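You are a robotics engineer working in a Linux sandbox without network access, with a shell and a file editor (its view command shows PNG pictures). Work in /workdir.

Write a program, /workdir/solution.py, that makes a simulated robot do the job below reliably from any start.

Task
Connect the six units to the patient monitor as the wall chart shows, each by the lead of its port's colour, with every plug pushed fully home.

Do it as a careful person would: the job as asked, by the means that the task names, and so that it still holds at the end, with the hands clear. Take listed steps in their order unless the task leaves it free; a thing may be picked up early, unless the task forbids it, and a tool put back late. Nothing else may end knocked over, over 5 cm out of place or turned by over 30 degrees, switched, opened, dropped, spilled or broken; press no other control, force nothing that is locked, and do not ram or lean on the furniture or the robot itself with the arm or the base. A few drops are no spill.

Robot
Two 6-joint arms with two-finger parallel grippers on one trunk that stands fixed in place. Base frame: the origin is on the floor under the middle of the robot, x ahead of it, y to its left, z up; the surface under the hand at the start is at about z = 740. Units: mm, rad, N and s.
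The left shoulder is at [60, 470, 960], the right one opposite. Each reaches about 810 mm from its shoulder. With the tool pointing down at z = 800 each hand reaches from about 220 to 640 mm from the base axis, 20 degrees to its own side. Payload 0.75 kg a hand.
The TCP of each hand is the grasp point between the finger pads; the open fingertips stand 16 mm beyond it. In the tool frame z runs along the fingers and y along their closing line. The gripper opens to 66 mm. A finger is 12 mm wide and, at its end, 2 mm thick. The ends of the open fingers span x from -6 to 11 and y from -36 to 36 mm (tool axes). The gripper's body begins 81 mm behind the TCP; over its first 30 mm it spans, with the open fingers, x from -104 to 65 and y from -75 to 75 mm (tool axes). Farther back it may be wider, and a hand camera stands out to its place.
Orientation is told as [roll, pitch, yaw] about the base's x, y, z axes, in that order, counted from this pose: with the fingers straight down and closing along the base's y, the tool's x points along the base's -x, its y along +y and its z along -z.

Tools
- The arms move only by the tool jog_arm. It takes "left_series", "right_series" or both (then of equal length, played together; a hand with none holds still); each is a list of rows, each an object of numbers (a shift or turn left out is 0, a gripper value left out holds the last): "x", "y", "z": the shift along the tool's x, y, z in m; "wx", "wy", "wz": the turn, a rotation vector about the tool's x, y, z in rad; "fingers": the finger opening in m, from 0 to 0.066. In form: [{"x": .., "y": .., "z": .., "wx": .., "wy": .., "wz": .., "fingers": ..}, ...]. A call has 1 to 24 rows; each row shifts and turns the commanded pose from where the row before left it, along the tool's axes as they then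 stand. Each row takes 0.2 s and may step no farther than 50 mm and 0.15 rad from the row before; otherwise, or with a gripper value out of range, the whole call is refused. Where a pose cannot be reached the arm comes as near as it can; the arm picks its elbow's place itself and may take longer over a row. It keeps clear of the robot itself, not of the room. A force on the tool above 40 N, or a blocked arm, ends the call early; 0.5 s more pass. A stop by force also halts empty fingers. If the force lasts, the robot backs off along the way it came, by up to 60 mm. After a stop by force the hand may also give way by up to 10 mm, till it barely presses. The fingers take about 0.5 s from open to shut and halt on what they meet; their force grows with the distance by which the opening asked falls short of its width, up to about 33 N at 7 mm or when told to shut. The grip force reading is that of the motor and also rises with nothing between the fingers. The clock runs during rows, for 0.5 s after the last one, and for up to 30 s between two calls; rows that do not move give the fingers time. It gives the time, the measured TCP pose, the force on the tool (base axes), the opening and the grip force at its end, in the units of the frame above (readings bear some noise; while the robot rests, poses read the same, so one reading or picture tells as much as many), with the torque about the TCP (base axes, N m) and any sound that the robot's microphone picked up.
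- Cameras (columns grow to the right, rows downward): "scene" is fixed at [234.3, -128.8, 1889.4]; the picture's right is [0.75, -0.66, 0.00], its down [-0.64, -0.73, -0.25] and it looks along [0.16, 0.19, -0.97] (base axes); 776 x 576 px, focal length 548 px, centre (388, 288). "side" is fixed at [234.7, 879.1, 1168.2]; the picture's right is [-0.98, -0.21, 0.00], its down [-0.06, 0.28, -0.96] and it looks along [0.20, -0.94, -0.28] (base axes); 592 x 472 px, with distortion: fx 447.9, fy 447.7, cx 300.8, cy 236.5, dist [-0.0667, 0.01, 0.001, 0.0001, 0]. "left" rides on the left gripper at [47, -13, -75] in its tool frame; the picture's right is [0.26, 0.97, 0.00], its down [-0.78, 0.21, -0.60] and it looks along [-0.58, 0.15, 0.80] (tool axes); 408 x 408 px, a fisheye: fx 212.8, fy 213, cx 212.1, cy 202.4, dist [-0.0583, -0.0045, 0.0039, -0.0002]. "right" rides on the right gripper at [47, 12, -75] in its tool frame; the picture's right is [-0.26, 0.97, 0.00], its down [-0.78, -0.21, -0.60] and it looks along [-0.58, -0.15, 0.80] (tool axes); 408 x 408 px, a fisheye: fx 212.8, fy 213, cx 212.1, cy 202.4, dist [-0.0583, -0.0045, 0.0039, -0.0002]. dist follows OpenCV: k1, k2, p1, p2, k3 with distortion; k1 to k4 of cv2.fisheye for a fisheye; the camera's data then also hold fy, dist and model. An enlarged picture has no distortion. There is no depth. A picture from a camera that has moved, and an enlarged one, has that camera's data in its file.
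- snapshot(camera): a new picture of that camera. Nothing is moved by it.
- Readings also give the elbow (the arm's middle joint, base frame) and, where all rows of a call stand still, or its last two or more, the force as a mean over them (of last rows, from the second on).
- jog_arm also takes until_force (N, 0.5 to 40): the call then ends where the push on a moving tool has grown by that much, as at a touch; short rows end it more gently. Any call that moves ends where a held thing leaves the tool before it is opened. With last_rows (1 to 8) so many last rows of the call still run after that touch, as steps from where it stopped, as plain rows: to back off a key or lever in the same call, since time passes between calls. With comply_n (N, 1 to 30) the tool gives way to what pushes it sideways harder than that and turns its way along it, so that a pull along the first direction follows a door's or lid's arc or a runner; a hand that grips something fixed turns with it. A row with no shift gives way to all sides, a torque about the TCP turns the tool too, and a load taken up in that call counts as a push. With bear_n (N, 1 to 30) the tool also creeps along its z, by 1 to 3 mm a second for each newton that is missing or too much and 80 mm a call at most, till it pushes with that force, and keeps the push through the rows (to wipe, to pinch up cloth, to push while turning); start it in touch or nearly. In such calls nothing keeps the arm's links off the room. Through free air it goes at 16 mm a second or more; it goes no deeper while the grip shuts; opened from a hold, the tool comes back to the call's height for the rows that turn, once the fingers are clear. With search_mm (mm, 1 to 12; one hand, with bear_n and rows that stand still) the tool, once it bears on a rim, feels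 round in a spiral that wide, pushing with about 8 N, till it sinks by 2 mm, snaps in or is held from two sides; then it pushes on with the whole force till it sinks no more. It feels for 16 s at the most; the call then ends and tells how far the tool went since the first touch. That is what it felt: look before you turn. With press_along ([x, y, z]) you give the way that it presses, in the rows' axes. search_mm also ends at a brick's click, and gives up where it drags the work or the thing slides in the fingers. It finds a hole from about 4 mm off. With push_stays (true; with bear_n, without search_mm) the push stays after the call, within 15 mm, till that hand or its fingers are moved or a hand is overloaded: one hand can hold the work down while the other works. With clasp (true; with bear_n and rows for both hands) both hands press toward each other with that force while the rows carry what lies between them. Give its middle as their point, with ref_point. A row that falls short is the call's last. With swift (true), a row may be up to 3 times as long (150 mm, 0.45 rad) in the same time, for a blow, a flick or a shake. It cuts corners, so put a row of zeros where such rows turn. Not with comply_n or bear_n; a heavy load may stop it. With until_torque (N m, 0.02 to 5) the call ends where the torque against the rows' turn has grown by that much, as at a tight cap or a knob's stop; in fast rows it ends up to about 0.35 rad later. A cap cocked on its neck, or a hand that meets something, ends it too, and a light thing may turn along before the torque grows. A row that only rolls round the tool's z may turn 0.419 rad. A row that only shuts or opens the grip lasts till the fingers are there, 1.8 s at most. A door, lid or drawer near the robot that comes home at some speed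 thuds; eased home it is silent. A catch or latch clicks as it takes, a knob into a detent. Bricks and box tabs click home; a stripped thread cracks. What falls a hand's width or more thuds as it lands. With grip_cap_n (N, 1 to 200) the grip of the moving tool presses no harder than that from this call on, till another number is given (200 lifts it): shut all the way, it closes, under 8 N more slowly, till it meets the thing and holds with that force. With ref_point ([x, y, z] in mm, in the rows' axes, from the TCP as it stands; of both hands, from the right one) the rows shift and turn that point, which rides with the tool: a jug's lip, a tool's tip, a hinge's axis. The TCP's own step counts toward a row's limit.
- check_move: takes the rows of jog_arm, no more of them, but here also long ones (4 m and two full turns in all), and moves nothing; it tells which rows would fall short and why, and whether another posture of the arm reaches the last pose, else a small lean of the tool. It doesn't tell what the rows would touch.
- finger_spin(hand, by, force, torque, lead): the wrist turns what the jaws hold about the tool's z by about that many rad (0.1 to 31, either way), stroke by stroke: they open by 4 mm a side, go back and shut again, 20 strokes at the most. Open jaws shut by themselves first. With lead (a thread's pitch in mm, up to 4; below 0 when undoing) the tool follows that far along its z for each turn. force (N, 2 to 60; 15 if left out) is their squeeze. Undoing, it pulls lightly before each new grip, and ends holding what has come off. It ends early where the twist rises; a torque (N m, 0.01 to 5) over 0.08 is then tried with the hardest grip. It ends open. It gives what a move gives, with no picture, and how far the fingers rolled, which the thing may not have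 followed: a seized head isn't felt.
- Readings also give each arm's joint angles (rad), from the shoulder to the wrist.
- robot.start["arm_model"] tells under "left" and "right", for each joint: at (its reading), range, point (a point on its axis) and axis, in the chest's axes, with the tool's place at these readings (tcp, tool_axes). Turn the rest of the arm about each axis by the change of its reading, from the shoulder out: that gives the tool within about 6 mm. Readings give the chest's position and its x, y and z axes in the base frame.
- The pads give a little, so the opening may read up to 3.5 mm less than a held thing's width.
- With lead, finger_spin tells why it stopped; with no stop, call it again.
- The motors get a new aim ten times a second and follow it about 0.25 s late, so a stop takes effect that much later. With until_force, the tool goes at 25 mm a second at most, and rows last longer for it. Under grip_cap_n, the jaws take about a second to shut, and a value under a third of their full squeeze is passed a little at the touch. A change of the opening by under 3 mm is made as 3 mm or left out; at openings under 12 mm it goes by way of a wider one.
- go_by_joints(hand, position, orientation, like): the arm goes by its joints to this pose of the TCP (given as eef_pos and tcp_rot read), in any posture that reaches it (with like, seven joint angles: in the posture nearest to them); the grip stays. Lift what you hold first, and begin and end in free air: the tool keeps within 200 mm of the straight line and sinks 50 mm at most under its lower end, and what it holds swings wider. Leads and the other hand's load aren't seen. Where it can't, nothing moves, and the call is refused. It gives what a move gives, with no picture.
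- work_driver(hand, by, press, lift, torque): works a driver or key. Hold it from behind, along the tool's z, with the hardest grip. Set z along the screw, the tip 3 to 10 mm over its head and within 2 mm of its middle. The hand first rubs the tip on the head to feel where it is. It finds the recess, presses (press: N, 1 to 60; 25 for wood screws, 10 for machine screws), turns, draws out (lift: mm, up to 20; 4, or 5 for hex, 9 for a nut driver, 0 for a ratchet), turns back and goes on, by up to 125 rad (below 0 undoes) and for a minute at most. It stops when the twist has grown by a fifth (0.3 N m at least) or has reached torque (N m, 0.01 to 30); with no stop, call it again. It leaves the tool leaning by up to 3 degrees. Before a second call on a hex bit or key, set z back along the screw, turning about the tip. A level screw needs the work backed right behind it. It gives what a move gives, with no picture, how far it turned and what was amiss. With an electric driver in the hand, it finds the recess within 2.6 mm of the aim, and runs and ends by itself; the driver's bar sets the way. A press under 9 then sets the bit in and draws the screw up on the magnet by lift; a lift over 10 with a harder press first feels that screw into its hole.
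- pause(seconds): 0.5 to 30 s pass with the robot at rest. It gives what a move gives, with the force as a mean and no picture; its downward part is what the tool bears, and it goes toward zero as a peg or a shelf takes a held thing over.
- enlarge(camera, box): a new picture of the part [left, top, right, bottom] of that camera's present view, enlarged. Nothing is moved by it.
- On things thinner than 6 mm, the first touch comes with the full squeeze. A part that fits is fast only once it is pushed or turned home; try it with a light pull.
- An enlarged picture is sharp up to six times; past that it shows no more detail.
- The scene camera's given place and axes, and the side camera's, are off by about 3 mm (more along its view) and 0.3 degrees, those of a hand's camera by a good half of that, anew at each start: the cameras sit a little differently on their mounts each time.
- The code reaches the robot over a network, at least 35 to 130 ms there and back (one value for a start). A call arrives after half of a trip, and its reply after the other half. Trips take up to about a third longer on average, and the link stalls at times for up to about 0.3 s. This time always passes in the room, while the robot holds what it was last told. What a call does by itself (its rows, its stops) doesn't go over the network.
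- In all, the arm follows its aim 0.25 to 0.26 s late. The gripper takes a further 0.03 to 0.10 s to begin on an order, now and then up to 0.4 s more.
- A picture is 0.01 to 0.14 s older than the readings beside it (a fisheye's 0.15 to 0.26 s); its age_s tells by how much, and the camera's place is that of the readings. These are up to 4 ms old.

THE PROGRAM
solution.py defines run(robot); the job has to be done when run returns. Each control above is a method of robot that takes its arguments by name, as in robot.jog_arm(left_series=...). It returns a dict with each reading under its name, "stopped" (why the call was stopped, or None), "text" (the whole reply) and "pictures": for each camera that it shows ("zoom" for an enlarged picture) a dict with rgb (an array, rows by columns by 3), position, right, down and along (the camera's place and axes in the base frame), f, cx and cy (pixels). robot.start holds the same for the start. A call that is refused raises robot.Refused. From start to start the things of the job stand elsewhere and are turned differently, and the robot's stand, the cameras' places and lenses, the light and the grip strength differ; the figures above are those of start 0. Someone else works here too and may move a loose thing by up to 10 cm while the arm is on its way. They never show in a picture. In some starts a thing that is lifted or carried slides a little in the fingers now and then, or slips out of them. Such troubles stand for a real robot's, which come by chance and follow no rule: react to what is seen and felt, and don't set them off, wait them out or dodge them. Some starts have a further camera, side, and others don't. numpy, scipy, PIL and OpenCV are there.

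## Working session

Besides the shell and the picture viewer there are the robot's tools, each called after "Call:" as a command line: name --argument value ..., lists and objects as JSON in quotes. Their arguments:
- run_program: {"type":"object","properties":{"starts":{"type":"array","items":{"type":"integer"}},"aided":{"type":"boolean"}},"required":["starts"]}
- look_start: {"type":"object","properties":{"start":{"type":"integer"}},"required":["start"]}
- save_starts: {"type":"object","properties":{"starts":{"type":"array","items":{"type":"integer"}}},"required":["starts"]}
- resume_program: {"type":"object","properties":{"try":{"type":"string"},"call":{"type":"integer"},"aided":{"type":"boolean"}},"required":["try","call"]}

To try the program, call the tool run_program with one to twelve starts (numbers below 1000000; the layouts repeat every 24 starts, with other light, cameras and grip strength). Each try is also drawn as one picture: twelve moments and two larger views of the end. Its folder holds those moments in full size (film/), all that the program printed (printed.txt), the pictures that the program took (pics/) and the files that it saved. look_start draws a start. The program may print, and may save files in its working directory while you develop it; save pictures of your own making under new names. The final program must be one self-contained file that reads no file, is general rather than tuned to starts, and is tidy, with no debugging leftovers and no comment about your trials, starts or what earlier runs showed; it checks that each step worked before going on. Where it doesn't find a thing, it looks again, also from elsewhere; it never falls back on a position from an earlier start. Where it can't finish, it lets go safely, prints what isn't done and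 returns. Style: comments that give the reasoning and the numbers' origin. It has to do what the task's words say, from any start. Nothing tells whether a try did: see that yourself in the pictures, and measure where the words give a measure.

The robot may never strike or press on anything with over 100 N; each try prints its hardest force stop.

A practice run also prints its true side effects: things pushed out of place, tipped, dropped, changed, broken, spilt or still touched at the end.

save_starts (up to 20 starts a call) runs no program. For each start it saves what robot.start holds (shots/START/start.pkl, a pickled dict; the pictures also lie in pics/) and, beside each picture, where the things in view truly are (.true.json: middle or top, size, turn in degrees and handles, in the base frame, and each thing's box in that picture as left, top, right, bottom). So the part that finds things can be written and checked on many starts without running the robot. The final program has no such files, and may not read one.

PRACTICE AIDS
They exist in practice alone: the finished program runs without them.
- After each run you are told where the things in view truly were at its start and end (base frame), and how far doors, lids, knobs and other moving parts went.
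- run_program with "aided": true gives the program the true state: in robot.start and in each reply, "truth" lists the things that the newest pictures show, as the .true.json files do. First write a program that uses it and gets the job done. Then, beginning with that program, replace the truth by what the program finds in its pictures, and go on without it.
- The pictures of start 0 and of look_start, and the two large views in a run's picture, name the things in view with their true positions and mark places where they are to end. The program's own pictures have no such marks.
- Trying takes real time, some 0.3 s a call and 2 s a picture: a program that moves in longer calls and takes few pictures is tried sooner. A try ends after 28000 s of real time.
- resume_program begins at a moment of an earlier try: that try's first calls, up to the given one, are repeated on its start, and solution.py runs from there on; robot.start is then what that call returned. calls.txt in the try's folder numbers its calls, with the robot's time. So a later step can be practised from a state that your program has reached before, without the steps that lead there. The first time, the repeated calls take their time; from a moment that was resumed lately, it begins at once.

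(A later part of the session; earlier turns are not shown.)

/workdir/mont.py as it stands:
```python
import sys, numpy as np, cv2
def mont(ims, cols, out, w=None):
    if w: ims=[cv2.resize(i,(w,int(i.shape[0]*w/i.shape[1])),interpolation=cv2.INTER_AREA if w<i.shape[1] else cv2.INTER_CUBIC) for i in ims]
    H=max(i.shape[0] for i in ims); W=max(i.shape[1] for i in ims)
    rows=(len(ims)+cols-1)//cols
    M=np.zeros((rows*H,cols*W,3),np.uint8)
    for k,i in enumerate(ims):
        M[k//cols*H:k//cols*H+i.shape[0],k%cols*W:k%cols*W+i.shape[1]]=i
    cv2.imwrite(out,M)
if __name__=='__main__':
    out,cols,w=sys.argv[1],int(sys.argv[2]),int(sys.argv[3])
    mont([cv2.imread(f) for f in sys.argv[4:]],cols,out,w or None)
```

View /workdir/v/a.png

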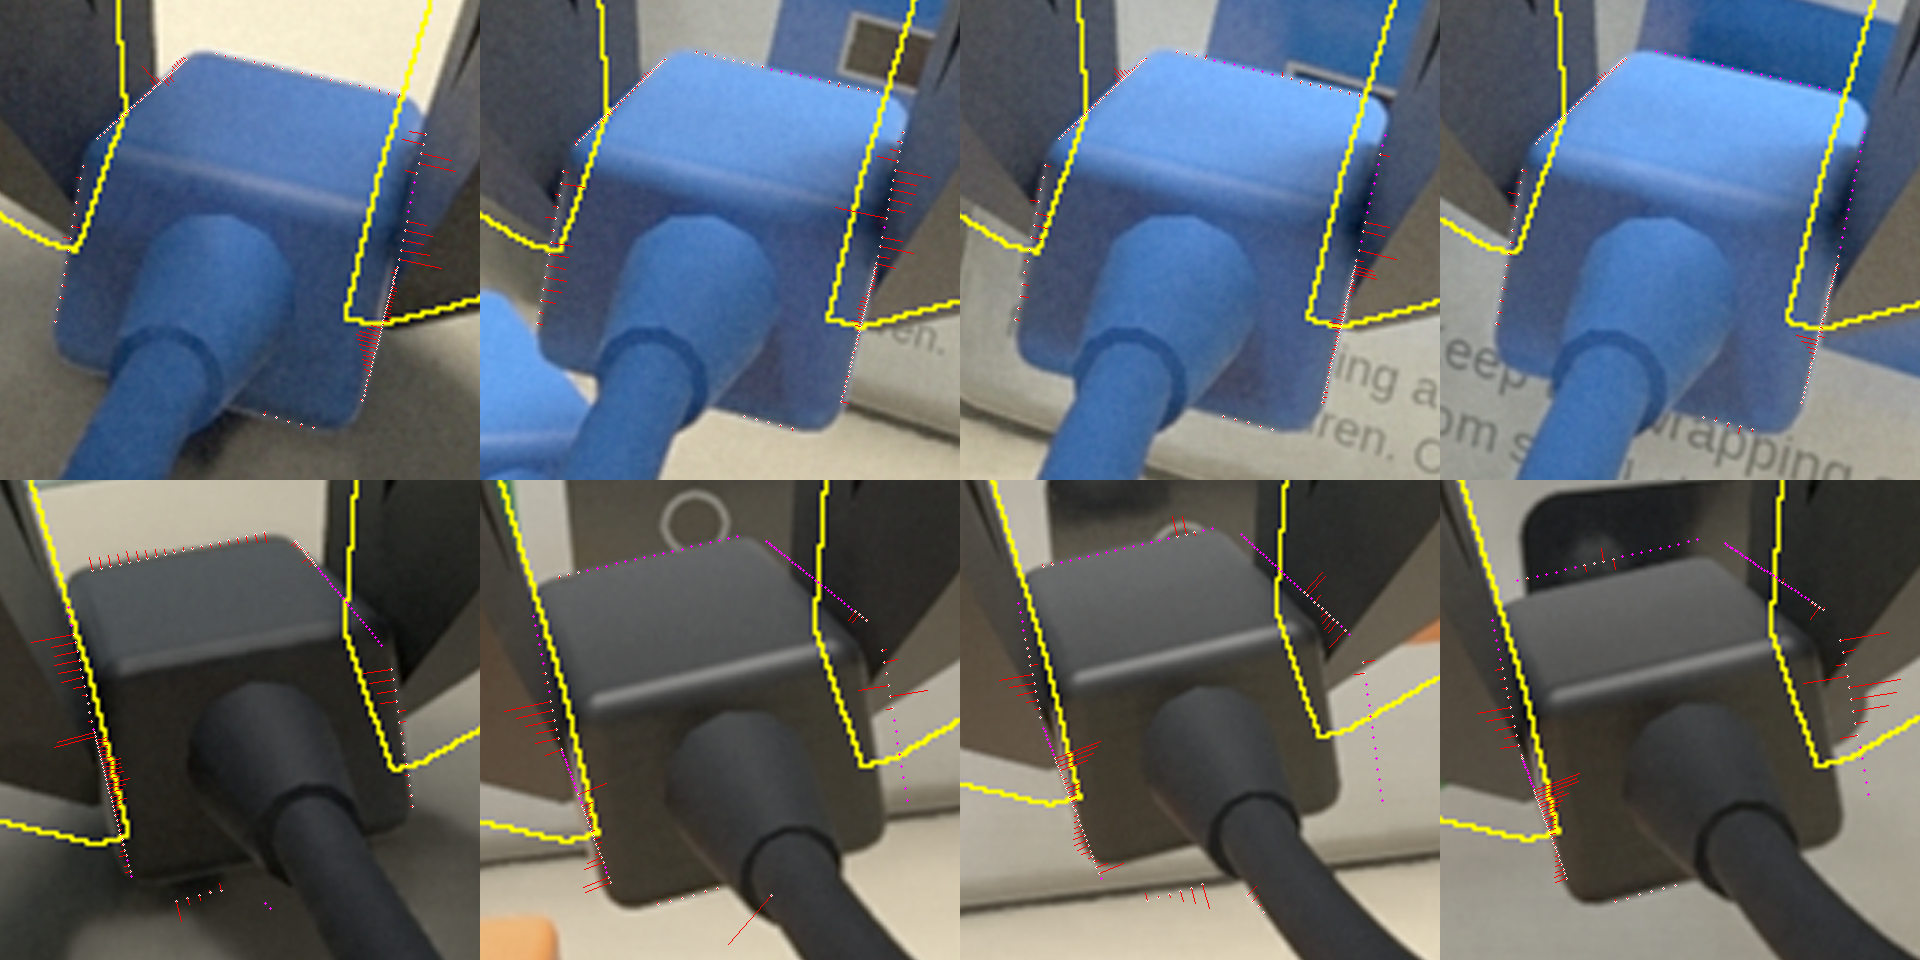

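```bash
cd /workdir && ls && cat base.py
```

```text
base.py
dbg.py
mont.py
pics
runs
shots
show.py
solution.py
start0
t1.py
t2.py
t3.py
t4.py
t5.py
v
vis.py
import numpy as np, cv2, time, pickle
from scipy.spatial.transform import Rotation as Rot
R0=np.diag([-1.,1.,-1.])
def rpy2R(r): return Rot.from_euler('xyz',r).as_matrix()@R0
def R2rpy(R): return Rot.from_matrix(R@R0).as_euler('xyz')
def pose(r,h): return np.array(r[h+'_eef_pos'],float), rpy2R(r[h+'_tcp_rot'])
def rows_between(p0,Ra,p1,Rb,step=40,ang=0.12,n=None):
    rv=Rot.from_matrix(Ra.T@Rb).as_rotvec()
    n=n or max(1,int(np.ceil(max(np.linalg.norm(p1-p0)/step,np.linalg.norm(rv)/ang))))
    rows=[];R=Ra
    for i in range(n):
        d=R.T@(p1-p0)/n/1000
        w=rv/n
        rows.append(dict(x=d[0],y=d[1],z=d[2],wx=w[0],wy=w[1],wz=w[2]))
        R=R@Rot.from_rotvec(w).as_matrix()
    return [{k:float(v) for k,v in r.items()} for r in rows]

SH={'left':np.array([60.,470,960]),'right':np.array([60.,-470,960])}
SG={'left':np.array([-1,1,1,-1,1,-1.]),'right':np.array([1,1,1,1,1,1.])}
L1=np.hypot(59.55,300);A1=np.arctan2(59.55,300);L2=300.;L3=199.75
def rx(a): c,s=np.cos(a),np.sin(a); return np.array([[1,0,0],[0,c,-s],[0,s,c]])
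def ry(a): c,s=np.cos(a),np.sin(a); return np.array([[c,0,s],[0,1,0],[-s,0,c]])
def rz(a): c,s=np.cos(a),np.sin(a); return np.array([[c,-s,0],[s,c,0],[0,0,1]])
def joints(r,h): return np.array(r[h+'_joint angles'])[[0,1,3,4,5,6]]*SG[h]
def fk(h,q,jac=False):
    Ra=rz(q[0]);Rb=Ra@ry(q[1]);e=SH[h]+Rb@[59.55,0,300]
    Rc=Rb@ry(q[2]);w=e+Rc[:,2]*L2
    Rd=Rc@rz(q[3]);Re=Rd@ry(q[4]);Rf=Re@rz(q[5]);p=w+Rf[:,2]*L3
    if not jac: return p,Rf
    ax=[Ra[:,2],Ra[:,1],Ra[:,1],Rc[:,2],Rd[:,1],Rf[:,2]];pt=[SH[h],SH[h],e,w,w,w]
    return p,Rf,np.array([np.r_[np.cross(a,p-o),a] for a,o in zip(ax,pt)]).T
def ik(h,p,R,near):
    w=p-R[:,2]*L3-SH[h];d=np.linalg.norm(w)
    c=(d*d-L1*L1-L2*L2)/(2*L1*L2)
    if abs(c)>1: return None
    b=np.arccos(c);q0=np.arctan2(w[1],w[0])
    q1=np.arctan2(np.hypot(w[0],w[1]),w[2])-np.arctan2(L2*np.sin(b),L1+L2*np.cos(b))-A1;q2=b+A1
    M=(rz(q0)@ry(q1+q2)).T@R
    q4=np.arccos(np.clip(M[2,2],-1,1));q3=np.arctan2(M[1,2],M[0,2]);q5=np.arctan2(M[2,1],-M[2,0])
    S=[np.array([q0,q1,q2,q3,q4,q5]),np.array([q0,q1,q2,q3+np.pi,-q4,q5+np.pi])]
    S=[near+(s-near+np.pi)%(2*np.pi)-np.pi for s in S]
    return min(S,key=lambda s:np.abs(s-near).sum())
class Log:
    def __init__(s,robot): s.robot=robot;s.log=[('start',{},robot.start)];s.start=robot.start;s.Refused=robot.Refused
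    def __getattr__(s,n):
        def f(**k):
            r=getattr(s.robot,n)(**k);s.log.append((n,k,r));return r
        return f
    def save(s): pickle.dump(s.log,open('log.pkl','wb'))
LO=np.array([-3.05,-1.81,.04,-3.05,-1.83,-3.05]);HI=np.array([3.05,1.22,3.10,3.05,2.19,3.05])
def iks(h,p,R):
    s=ik(h,p,R,np.zeros(6))
    if s is None: return []
    t=s+[0,0,0,np.pi,0,np.pi];t[4]*=-1;t=(t+np.pi)%(2*np.pi)-np.pi
    return [q for q in(s,t) if (q>LO+.1).all() and (q<HI-.1).all()]
class Arm:
    def __init__(s,robot,h):
        s.robot=robot;s.h=h;s.r=robot.start;s.q=ik(h,*pose(s.r,h),joints(s.r,h))
    def path(s,qs,hold=1,fingers=None,**k):
        p,R=fk(s.h,s.q);rows=[]
        for q in qs:
            p1,R1=fk(s.h,q);rows+=rows_between(p,R,p1,R1,n=1);p,R=p1,R1
        rows+=[{} for _ in range(hold)]
        if fingers is not None: rows[0]['fingers']=fingers/1000
        for i in range(0,len(rows),24):
            s.r=s.robot.jog_arm(**{s.h+'_series':rows[i:i+24]},**k)
            if s.r['stopped'] or 'reach' in s.r['text']: print('!!',s.r['stopped'],[l for l in s.r['text'].split('\n') if 'reach' in l])
        if len(qs): s.q=qs[-1]
        return s.r
    def goq(s,q,step=35,**k):
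        q0=s.q;n=int(np.ceil(max(np.linalg.norm(fk(s.h,q)[0]-fk(s.h,q0)[0])/step,np.abs(q-q0).max()/0.1,1)))
        while True:
            qs=[q0+(q-q0)*(i+1)/n for i in range(n)];P=[fk(s.h,x) for x in [q0]+qs]
            if all(np.linalg.norm(a[0]-b[0])<48 and Rot.from_matrix(a[1].T@b[1]).magnitude()<.145 for a,b in zip(P,P[1:])): break
            n+=1
        return s.path(qs,**k)
    def go(s,p,R,**k):
        if np.shape(R)==(3,): R=rpy2R(R)
        c=iks(s.h,np.array(p,float),R)
        if not c: print('no ik',p);return None
        return s.goq(min(c,key=lambda q:np.abs(q-s.q).sum()),**k)
    def line(s,p,R=None,step=20,**k):
        p0,Ra=fk(s.h,s.q);p=np.array(p,float)
        if R is None: R=Ra
        if np.shape(R)==(3,): R=rpy2R(R)
        rv=Rot.from_matrix(Ra.T@R).as_rotvec();n=int(np.ceil(max(np.linalg.norm(p-p0)/step,np.linalg.norm(rv)/.1,1)))
        qs=[];q=s.q
        for i in range(1,n+1):
            q=ik(s.h,p0+(p-p0)*i/n,Ra@Rot.from_rotvec(rv*i/n).as_matrix(),q);qs.append(q)
            assert (q>LO).all() and (q<HI).all(),q
        return s.path(qs,**k)
def project(c,P):
    X=(np.asarray(P,float)-c['position'])@np.c_[c['right'],c['down'],c['along']]
    x,y,z=X[...,0],X[...,1],X[...,2];m=c.get('model')
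    if m=='fisheye':
        r=np.hypot(x,y)+1e-9;t=np.arctan2(r,z);k=c['dist'];t2=t*t
        s=t*(1+t2*(k[0]+t2*(k[1]+t2*(k[2]+t2*k[3]))))/r;u,v=x*s,y*s
    else:
        u,v=x/z,y/z
        if m=='radial':
            k=c['dist'];r2=u*u+v*v;s=1+r2*(k[0]+r2*(k[1]+r2*k[4]))
            u,v=u*s+2*k[2]*u*v+k[3]*(r2+2*u*u),v*s+k[2]*(r2+2*v*v)+2*k[3]*u*v
    return np.stack([c['f']*u+c['cx'],c.get('fy',c['f'])*v+c['cy']],-1)
def ray(c,uv):
    uv=np.asarray(uv,float);x=(uv[...,0]-c['cx'])/c['f'];y=(uv[...,1]-c['cy'])/c.get('fy',c['f']);z=np.ones_like(x)
    if c.get('model')=='fisheye':
        r=np.hypot(x,y)+1e-9;t=r.copy();k=c['dist']
        for _ in range(8): t2=t*t;t=r/(1+t2*(k[0]+t2*(k[1]+t2*(k[2]+t2*k[3]))))
        x,y,z=x/r*np.sin(t),y/r*np.sin(t),np.cos(t)
    d=np.stack([x,y,z],-1)@np.array([c['right'],c['down'],c['along']]);return d/np.linalg.norm(d,axis=-1,keepdims=True)
def tri(rs):
    A=sum(np.eye(3)-np.outer(d,d) for o,d in rs);b=sum((np.eye(3)-np.outer(d,d))@o for o,d in rs);p=np.linalg.solve(A,b)
    return p,[np.linalg.norm(np.cross(p-o,d)) for o,d in rs]
def onz(c,uv,z): d=ray(c,uv);return c['position']+d*((z-c['position'][2])/d[...,2])[...,None]
def rectify(c,o,ax,ay,x0,x1,y0,y1,s):
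    X,Y=np.meshgrid(np.arange(x0,x1,1/s),np.arange(y0,y1,1/s))
    uv=project(c,o+X[...,None]*ax+Y[...,None]*ay).astype(np.float32)
    return cv2.remap(c['rgb'],uv[...,0],uv[...,1],cv2.INTER_CUBIC)
```

```bash
cd /workdir && cat vis.py && cat dbg.py show.py && cat solution.py | tail -80
```

```text
import numpy as np, cv2
from scipy.spatial.transform import Rotation
from scipy.spatial import ConvexHull

def frame(R=np.eye(3), t=(0, 0, 0)):
    T = np.eye(4); T[:3, :3] = R; T[:3, 3] = t
    return T
def turn(v): return Rotation.from_rotvec(v).as_matrix()
def turn_of(R): return Rotation.from_matrix(R).as_rotvec()
def inv(T): return frame(T[:3, :3].T, -T[:3, :3].T @ T[:3, 3])
def apply(T, P): return np.asarray(P, float) @ T[:3, :3].T + T[:3, 3]
def unit(v): return v / (np.linalg.norm(v, axis=-1, keepdims=True) + 1e-12)
def nudge(T, d): return T @ frame(turn(d[3:]), d[:3])
def offset(A, B):
    D = inv(A) @ B
    return np.r_[D[:3, 3], turn_of(D[:3, :3])]
def upright(x, y, z, yaw): return frame(turn([0, 0, yaw]), [x, y, z])
def yaw_of(T): return np.arctan2(T[1, 0], T[0, 0])

FINGER = [np.array([[0, 0, 15], [10, 0, 15.5], [0, 2, 15], [10, 2, 15.5], [-21, 6, -54], [20, 5.5, -37], [23, 20, -38], [-15, 20, -54], [20, 7, -60]]),
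          np.array([[x, y, z] for y in (6.5, 34) for x, z in ((20, -37), (28, -43), (32, -54), (28, -81), (-20, -81), (-20, -56))])]
FINGER_HULLS = [ConvexHull(p).equations for p in FINGER]
class View:
    def __init__(self, pic, mount=None, opening=66):
        self.mount, self.opening = mount, opening
        self.rgb = pic['rgb'].astype(np.float32)
        R = Rotation.from_matrix(np.c_[pic['right'], pic['down'], pic['along']]).as_matrix()
        self.pose = frame(R, pic['position'])
        self.f = np.array([pic['f'], pic.get('fy', pic['f'])])
        self.c = np.array([pic['cx'], pic['cy']])
        self.k = pic['dist'] if pic.get('model') == 'fisheye' else None
        self.size = np.array(self.rgb.shape[1::-1])
    @property
    def eye(self): return self.pose[:3, 3]
    def _bend(self, t):
        k, s = self.k, t * t
        return 1 + s * (k[0] + s * (k[1] + s * (k[2] + s * k[3])))
    def project(self, P):
        X = (np.asarray(P, float) - self.eye) @ self.pose[:3, :3]
        if self.k is None:
            return X[..., :2] / np.maximum(X[..., 2:], 1e-3) * self.f + self.c
        r = np.linalg.norm(X[..., :2], axis=-1, keepdims=True) + 1e-9
        t = np.arctan2(r, X[..., 2:])
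        return X[..., :2] / r * t * self._bend(np.minimum(t, 1.4)) * self.f + self.c
    def rays(self, uv):
        m = (np.asarray(uv, float) - self.c) / self.f
        z = np.ones_like(m[..., :1])
        if self.k is not None:
            r = t = np.linalg.norm(m, axis=-1, keepdims=True) + 1e-9
            for _ in range(6): t = r / self._bend(t)
            m, z = m / r * np.sin(t), np.cos(t)
        return unit(np.concatenate([m, z], -1)) @ self.pose[:3, :3].T
    def on_level(self, uv, z):
        d = self.rays(uv)
        return self.eye + d * (z - self.eye[2]) / np.minimum(d[..., 2:], -1e-3)
    def inside(self, uv, margin=0):
        return ((uv >= margin) & (uv <= self.size - 1 - margin)).all(-1)
    @property
    def tool(self): return self.pose @ inv(self.mount)
    def fingers(self, uv, margin=1.5):
        d = self.rays(uv) @ self.tool[:3, :3]
        hit = np.zeros(d.shape[:-1], bool)
        for side in (-1, 1):
            o, e = self.mount[:3, 3] * [1, side, 1] - [0, self.opening / 2, 0], d * [1, side, 1]
            for planes in FINGER_HULLS:
                gap, rate = planes[:, :3] @ o + planes[:, 3] - margin, e @ planes[:, :3].T
                t = -gap / np.where(np.abs(rate) < 1e-9, 1e-9, rate)
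                hit |= np.where(rate < 0, t, 0).max(-1) < np.where(rate > 0, t, 1e9).min(-1)
        return hit
    def sample(self, uv, image=None):
        uv = np.asarray(uv, np.float32)
        return cv2.remap(self.rgb if image is None else image, uv[..., 0], uv[..., 1], cv2.INTER_LINEAR, borderMode=cv2.BORDER_REPLICATE)

HUE = {'red': (4, 11), 'orange': (24, 10), 'yellow': (49, 12), 'green': (130, 35), 'blue': (218, 22)}
def likeness(rgb, colour):
    """0..1: how much pixels look like a lead colour"""
    if colour == 'black':
        raise ValueError
    shape = rgb.shape[:-1]
    hsv = cv2.cvtColor(np.ascontiguousarray(rgb, np.float32).reshape(-1, 1, 3), cv2.COLOR_RGB2HSV).reshape(shape + (3,))
    hue, width = HUE[colour]
    off = np.abs((hsv[..., 0] - hue + 180) % 360 - 180) / width
    sat = hsv[..., 1] * hsv[..., 2] / (hsv[..., 2] + 12)
    low = 0.38 if colour in ('orange', 'yellow') else 0.25
    return np.clip((1.3 - off) / 0.6, 0, 1) * np.clip((sat - low) / 0.18, 0, 1)

def line(a, b, out, n):
    a, b = np.array(a, float), np.array(b, float)
    s = (np.arange(n)[:, None] + .5) / n
    return np.hstack([a + s * (b - a), np.tile(unit(b - a), (n, 1)), np.tile(out, (n, 1))])
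def rectangle(y, z, w, h, corner, n):
    a, b = w / 2, h / 2
    return np.vstack([line([0, y - a + corner, z + s * b], [0, y + a - corner, z + s * b], [0, 0, s], n) for s in (-1, 1)] +
                     [line([0, y + s * a, z - b + corner], [0, y + s * a, z + b - corner], [0, s, 0], n) for s in (-1, 1)])
def box_outline(eye, centre, half, r, step):
    """silhouette of a box with edges rounded by r"""
    out = []; inner = np.array(half) - r
    for i in range(3):
        j, k = (i + 1) % 3, (i + 2) % 3
        for sj in (-1, 1):
            for sk in (-1, 1):
                e = np.eye(3); mid = centre + sj * inner[j] * e[j] + sk * inner[k] * e[k]
                v = eye - mid; v[i] = 0; d = np.linalg.norm(v); v /= d
                for s in (-1, 1):
                    n = v * r / d + s * np.cross(e[i], v) * np.sqrt(1 - (r / d) ** 2)
                    if n[j] * sj > 0 and n[k] * sk > 0:
                        out.append(line(mid + r * n - inner[i] * e[i], mid + r * n + inner[i] * e[i], n, max(2, int(2 * inner[i] / step))))
    return np.vstack(out)
def cone_outline(eye, x0, r0, x1, r1, step):
    v = eye * [0, 1, 1]; d = np.linalg.norm(v); v = v / d; slope = (r1 - r0) / (x1 - x0)
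    c = (r0 + slope * (eye[0] - x0)) / d
    if abs(c) >= 1: return np.zeros((0, 9))
    out = []
    for s in (-1, 1):
        n = v * c + s * np.cross([1, 0, 0], v) * np.sqrt(1 - c * c)
        out.append(line(n * r0 + [x0, 0, 0], n * r1 + [x1, 0, 0], n, max(2, int(abs(x1 - x0) / step))))
    return np.vstack(out)
def hits_box(eye, P, centre, half):
    """do the sight lines from eye through P cross the box"""
    d = P - eye; d = np.where(np.abs(d) < 1e-9, 1e-9, d)
    a, b = (centre - half - eye) / d, (centre + half - eye) / d
    return np.minimum(a, b).max(-1) < np.maximum(a, b).min(-1)

def find_edges(view, T, E, score, reach):
    P = apply(T, E[:, :3]); uv = view.project(P)
    t = unit(view.project(P + .1 * E[:, 3:6] @ T[:3, :3].T) - uv)
    n = t[:, ::-1] * [1, -1]
    n *= np.sign(((view.project(P + .1 * E[:, 6:] @ T[:3, :3].T) - uv) * n).sum(1))[:, None]
    reach = int(np.ceil(reach)); gap = 3
    s = np.arange(-reach - gap, reach + gap + 1)
    at = uv[:, None] + s[:, None] * n[:, None]
    rgb = sum(view.sample(at + k * t[:, None]) for k in (-1.5, 0, 1.5)) / 3
    inner, outer = rgb[:, :-2 * gap], rgb[:, 2 * gap:]
    good = score(inner, outer) * view.inside(at[:, gap:-gap], gap)
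    steep = np.linalg.norm(rgb[:, gap + 1:len(s) - gap + 1] - rgb[:, gap - 1:-gap - 1], axis=-1)
    steep /= np.linalg.norm(outer - inner, axis=-1) + 5
    best = (good * np.minimum(steep, 1.0) * np.exp(-.5 * (s[gap:-gap] / reach) ** 2)).argmax(1)
    i = np.arange(len(E))
    win = rgb[i[:, None], best[:, None] + np.arange(2 * gap + 1)]
    d = win[:, 0] - win[:, -1]
    alpha = np.clip(((win - win[:, -1:]) * d[:, None]).sum(-1) / ((d * d).sum(-1, keepdims=True) + 1e-6), -.2, 1.2)
    where = s[best] + alpha.sum(1) - .5
    ok = (good[i, best] > .3) & (steep[i, best] > .25)
    return uv + where[:, None] * n, n, ok

def pale(rgb):
    return np.clip((.35 - (rgb.max(-1) - rgb.min(-1)) / (rgb.max(-1) + 10)) / .1, 0, 1)
def darker(a, b):
    return np.clip(np.log((b.mean(-1) + 8) / (a.mean(-1) + 8)) / .45, 0, 1)
def plug_edge(colour):
    if colour == 'black':
        return lambda a, b: darker(a, b) * pale(a) * (a.mean(-1) < 110)
    return lambda a, b: np.clip(likeness(a, colour) - likeness(b, colour), 0, 1)
def plate_edge(colour):
    if colour == 'black':
        return lambda a, b: darker(a, b) * pale(b)
    return lambda a, b: np.clip(likeness(a, colour) - likeness(b, colour), 0, 1) * pale(b) * (b.mean(-1) > a.min(-1))
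BODY = np.array([14., 9, 7])
def plug_parts(colour, step=.7):
    def parts(eye):
        B = box_outline(eye, np.zeros(3), BODY, 2., step)
        B = B[~hits_box(eye, B[:, :3], np.array([-22., 0, 0]), np.array([8, 3.8, 3.8]))]
        C = cone_outline(eye, -14, 4.5, -26, 2.8, step)
        C = C[~hits_box(eye, C[:, :3], np.zeros(3), BODY + .3)]
        return [(np.vstack([B, C]), plug_edge(colour))]
    return parts

class Fit: pass
def fit(views, T, parts, reaches, sigma, prior=None, hide=None, noise=1.0):
    prior = T if prior is None else prior
    weight = 1 / np.asarray(sigma, float)
    for reach in reaches:
        found = []
        for v in views:
            eye = apply(inv(T), v.eye)
            groups = parts(eye)
            px = max(2.5, reach * v.f[0] / np.linalg.norm(v.eye - apply(T, groups[0][0][0, :3])))
            q, n, ok = (np.concatenate(x) for x in zip(*[find_edges(v, T, E, s, px) for E, s in groups]))
            P = np.vstack([E[:, :3] for E, _ in groups])
            uv = v.project(apply(T, P))
            seen = v.inside(uv, 3)
            if hide: seen &= ~hide(v, uv) & ~hide(v, q)
            found.append((v, P, q, n, ok & seen, seen, max(.6, px / 5)))
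        for _ in range(6):
            e = offset(prior, T)
            H, g = np.diag(weight ** 2), weight ** 2 * e
            misses = []
            for v, P, q, n, ok, seen, scale in found:
                at = [v.project(apply(nudge(T, d), P[ok])) for d in np.vstack([np.zeros(6), np.eye(6) * 1e-4])]
                r = ((at[0] - q[ok]) * n[ok]).sum(1)
                J = np.stack([((a - at[0]) * n[ok]).sum(1) / 1e-4 for a in at[1:]], 1)
                w = 1 / (1 + (r / scale) ** 2) / (noise * scale / .6) ** 2
                H, g = H + (J.T * w) @ J, g + (J.T * w) @ r
                misses.append(np.abs(r))
            T = nudge(T, -np.linalg.solve(H, g))
    f = Fit(); misses = np.concatenate(misses)
    f.pose, f.hits, f.seen = T, int((misses < 1.2).sum()), int(sum(x[5].sum() for x in found))
    f.share = f.hits / max(f.seen, 1); f.sigma = np.sqrt(np.diag(np.linalg.inv(H))); f.found = found
    return f
from vis import *
def overlay(f,k=0,size=600,whole=False,mask=False):
    v,P,q,n,ok,seen,_=f.found[k];uv=v.project(apply(f.pose,P))
    if whole or not seen.any(): c=v.size/2;w=v.size[0]/2
    else: c=(uv[seen].min(0)+uv[seen].max(0))/2;w=np.abs(uv[seen]-c).max()+14
    s=size/2/w;M=np.array([[-s,0,size/2+s*c[0]],[0,-s,size/2+s*c[1]]])
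    src=(255*(v.rgb[:,:,::-1]/255)**.7).astype(np.uint8)
    if mask:
        m=v.fingers(np.stack(np.meshgrid(np.arange(408),np.arange(408)),-1),0).astype(np.uint8);src[cv2.morphologyEx(m,cv2.MORPH_GRADIENT,np.ones((2,2)))>0]=(0,255,255)
    im=cv2.warpAffine(src,M,(size,size),flags=cv2.INTER_CUBIC)
    for u,o,sn,qq,nn in zip(uv,ok,seen,q,n):
        a=M@np.r_[u,1];b=M@np.r_[u+nn*((qq-u)@nn),1]
        if np.abs(a).max()>5000: continue
        cv2.circle(im,tuple(np.round(a).astype(int)),1,(255,255,255) if o else (255,0,255) if sn else (90,90,0),-1)
        if o: cv2.line(im,tuple(np.round(a).astype(int)),tuple(np.round(a+3*(b-a)).astype(int)),(0,0,255))
    return im
def eul(T): return np.r_[T[:3,3],np.degrees(Rotation.from_matrix(T[:3,:3]).as_euler('xyz'))]
import sys,pickle,cv2,numpy as np
from mont import mont
def show(run,idx=None,cols=4,w=408,out='v/a.png',kind=None):
    log=pickle.load(open(f'runs/{run}/log.pkl','rb'));ims=[]
    for i,(n,k,r) in enumerate(log):
        if i==0 or not isinstance(r,dict) or (idx is not None and i not in idx): continue
        for name,c in r.get('pictures',{}).items():
            if kind and name!=kind: continue
            im=c['rgb'][:,:,::-1]
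            if k.get('camera') in('left','right'): im=im[::-1,::-1]
            im=cv2.resize(im,(w,w*im.shape[0]//im.shape[1]),interpolation=cv2.INTER_CUBIC);cv2.putText(im,str(i),(5,20),0,.7,(0,255,255),2);ims.append(im)
    mont(ims,cols,out)
if __name__=='__main__':
    show(sys.argv[1],eval(sys.argv[2]),int(sys.argv[3]),int(sys.argv[4]),kind=sys.argv[5] if len(sys.argv)>5 else None)
        while True:
            qs=[q0+(q-q0)*(i+1)/n for i in range(n)];P=[fk(s.h,x) for x in [q0]+qs]
            if all(np.linalg.norm(a[0]-b[0])<48 and Rot.from_matrix(a[1].T@b[1]).magnitude()<.145 for a,b in zip(P,P[1:])): break
            n+=1
        return s.path(qs,**k)
    def go(s,p,R,**k):
        if np.shape(R)==(3,): R=rpy2R(R)
        c=iks(s.h,np.array(p,float),R)
        if not c: print('no ik',p);return None
        return s.goq(min(c,key=lambda q:np.abs(q-s.q).sum()),**k)
    def line(s,p,R=None,step=20,**k):
        p0,Ra=fk(s.h,s.q);p=np.array(p,float)
        if R is None: R=Ra
        if np.shape(R)==(3,): R=rpy2R(R)
        rv=Rot.from_matrix(Ra.T@R).as_rotvec();n=int(np.ceil(max(np.linalg.norm(p-p0)/step,np.linalg.norm(rv)/.1,1)))
        qs=[];q=s.q
        for i in range(1,n+1):
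            q=ik(s.h,p0+(p-p0)*i/n,Ra@Rot.from_rotvec(rv*i/n).as_matrix(),q);qs.append(q)
            assert (q>LO).all() and (q<HI).all(),q
        return s.path(qs,**k)
def project(c,P):
    X=(np.asarray(P,float)-c['position'])@np.c_[c['right'],c['down'],c['along']]
    x,y,z=X[...,0],X[...,1],X[...,2];m=c.get('model')
    if m=='fisheye':
        r=np.hypot(x,y)+1e-9;t=np.arctan2(r,z);k=c['dist'];t2=t*t
        s=t*(1+t2*(k[0]+t2*(k[1]+t2*(k[2]+t2*k[3]))))/r;u,v=x*s,y*s
    else:
        u,v=x/z,y/z
        if m=='radial':
            k=c['dist'];r2=u*u+v*v;s=1+r2*(k[0]+r2*(k[1]+r2*k[4]))
            u,v=u*s+2*k[2]*u*v+k[3]*(r2+2*u*u),v*s+k[2]*(r2+2*v*v)+2*k[3]*u*v
    return np.stack([c['f']*u+c['cx'],c.get('fy',c['f'])*v+c['cy']],-1)
def ray(c,uv):
    uv=np.asarray(uv,float);x=(uv[...,0]-c['cx'])/c['f'];y=(uv[...,1]-c['cy'])/c.get('fy',c['f']);z=np.ones_like(x)
    if c.get('model')=='fisheye':
        r=np.hypot(x,y)+1e-9;t=r.copy();k=c['dist']
        for _ in range(8): t2=t*t;t=r/(1+t2*(k[0]+t2*(k[1]+t2*(k[2]+t2*k[3]))))
        x,y,z=x/r*np.sin(t),y/r*np.sin(t),np.cos(t)
    d=np.stack([x,y,z],-1)@np.array([c['right'],c['down'],c['along']]);return d/np.linalg.norm(d,axis=-1,keepdims=True)
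def tri(rs):
    A=sum(np.eye(3)-np.outer(d,d) for o,d in rs);b=sum((np.eye(3)-np.outer(d,d))@o for o,d in rs);p=np.linalg.solve(A,b)
    return p,[np.linalg.norm(np.cross(p-o,d)) for o,d in rs]
def onz(c,uv,z): d=ray(c,uv);return c['position']+d*((z-c['position'][2])/d[...,2])[...,None]
def rectify(c,o,ax,ay,x0,x1,y0,y1,s):
    X,Y=np.meshgrid(np.arange(x0,x1,1/s),np.arange(y0,y1,1/s))
    uv=project(c,o+X[...,None]*ax+Y[...,None]*ay).astype(np.float32)
    return cv2.remap(c['rgb'],uv[...,0],uv[...,1],cv2.INTER_CUBIC)
def run(robot):
    robot=Log(robot)
    try: main(robot)
    finally: robot.save()
def zoom(robot,A,P,rad):
    c=robot.snapshot(camera=A.h)['pictures'][A.h]
    u,v=project(c,P);w=max(34,213*rad/np.linalg.norm(c['position']-P))
    return robot.enlarge(camera=A.h,box=[int(u-w),int(v-w),int(u+w),int(v+w)])
def fixed(robot,cam,P,rad):
    c=robot.start['pictures'][cam];u,v=project(c,P);w=max(c['f']*rad/np.linalg.norm(c['position']-P),c['rgb'].shape[1]/12)
    robot.enlarge(camera=cam,box=[int(u-w),int(v-w*.75),int(u+w),int(v+w*.75)])
def main(robot):
    L=Arm(robot,'left');Rr=Arm(robot,'right')
    Rr.go([250,-400,1100],[0,0,0]);L.go([300,400,1100],[0,0,0])
    c=robot.snapshot(camera='scene')['pictures']['scene']
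    pb=onz(c,[512,476],750);print('black',pb)
    for A,P,hd,port,py in((L,[460,333,747.],69,[572,319,780.],-10),(Rr,[pb[0],pb[1],747],-113,[534,-18,780.],-10)):
        hd=np.radians(hd);d=np.array([np.cos(hd),np.sin(hd),0]);P=np.array(P)
        R=rpy2R([0,-.785,hd]);T=P-d*8+[0,0,9]
        A.go(T+[0,0,200],R,fingers=36)
        A.line(T+[0,0,20]);A.line(T,hold=2,step=5);print(A.r[A.h+'_eef_pos'],A.r[A.h+'_ft_force'])
        zoom(robot,A,P,40)
        A.path([],hold=5,fingers=0);print(A.r[A.h+'_eef_pos'],A.r[A.h+'_grip_width'],A.r[A.h+'_gripper_force'])
        zoom(robot,A,P,40)
        if A is L: fixed(robot,'side',P,60)
        A.line(T+[0,0,70]);py=np.radians(py);d=np.array([np.cos(py),np.sin(py),0]);port=np.array(port)
        A.go(port-d*120+[0,0,40],[0,-.785,py])
        print(A.q,joints(A.r,A.h))
        for s in (90,65,42):
            A.line(port-d*s+[0,0,9],hold=3)
            zoom(robot,A,port-d*(s-20),45)
        fixed(robot,'side',port-d*40,80)
        A.line(port-d*120+[0,0,40])
```

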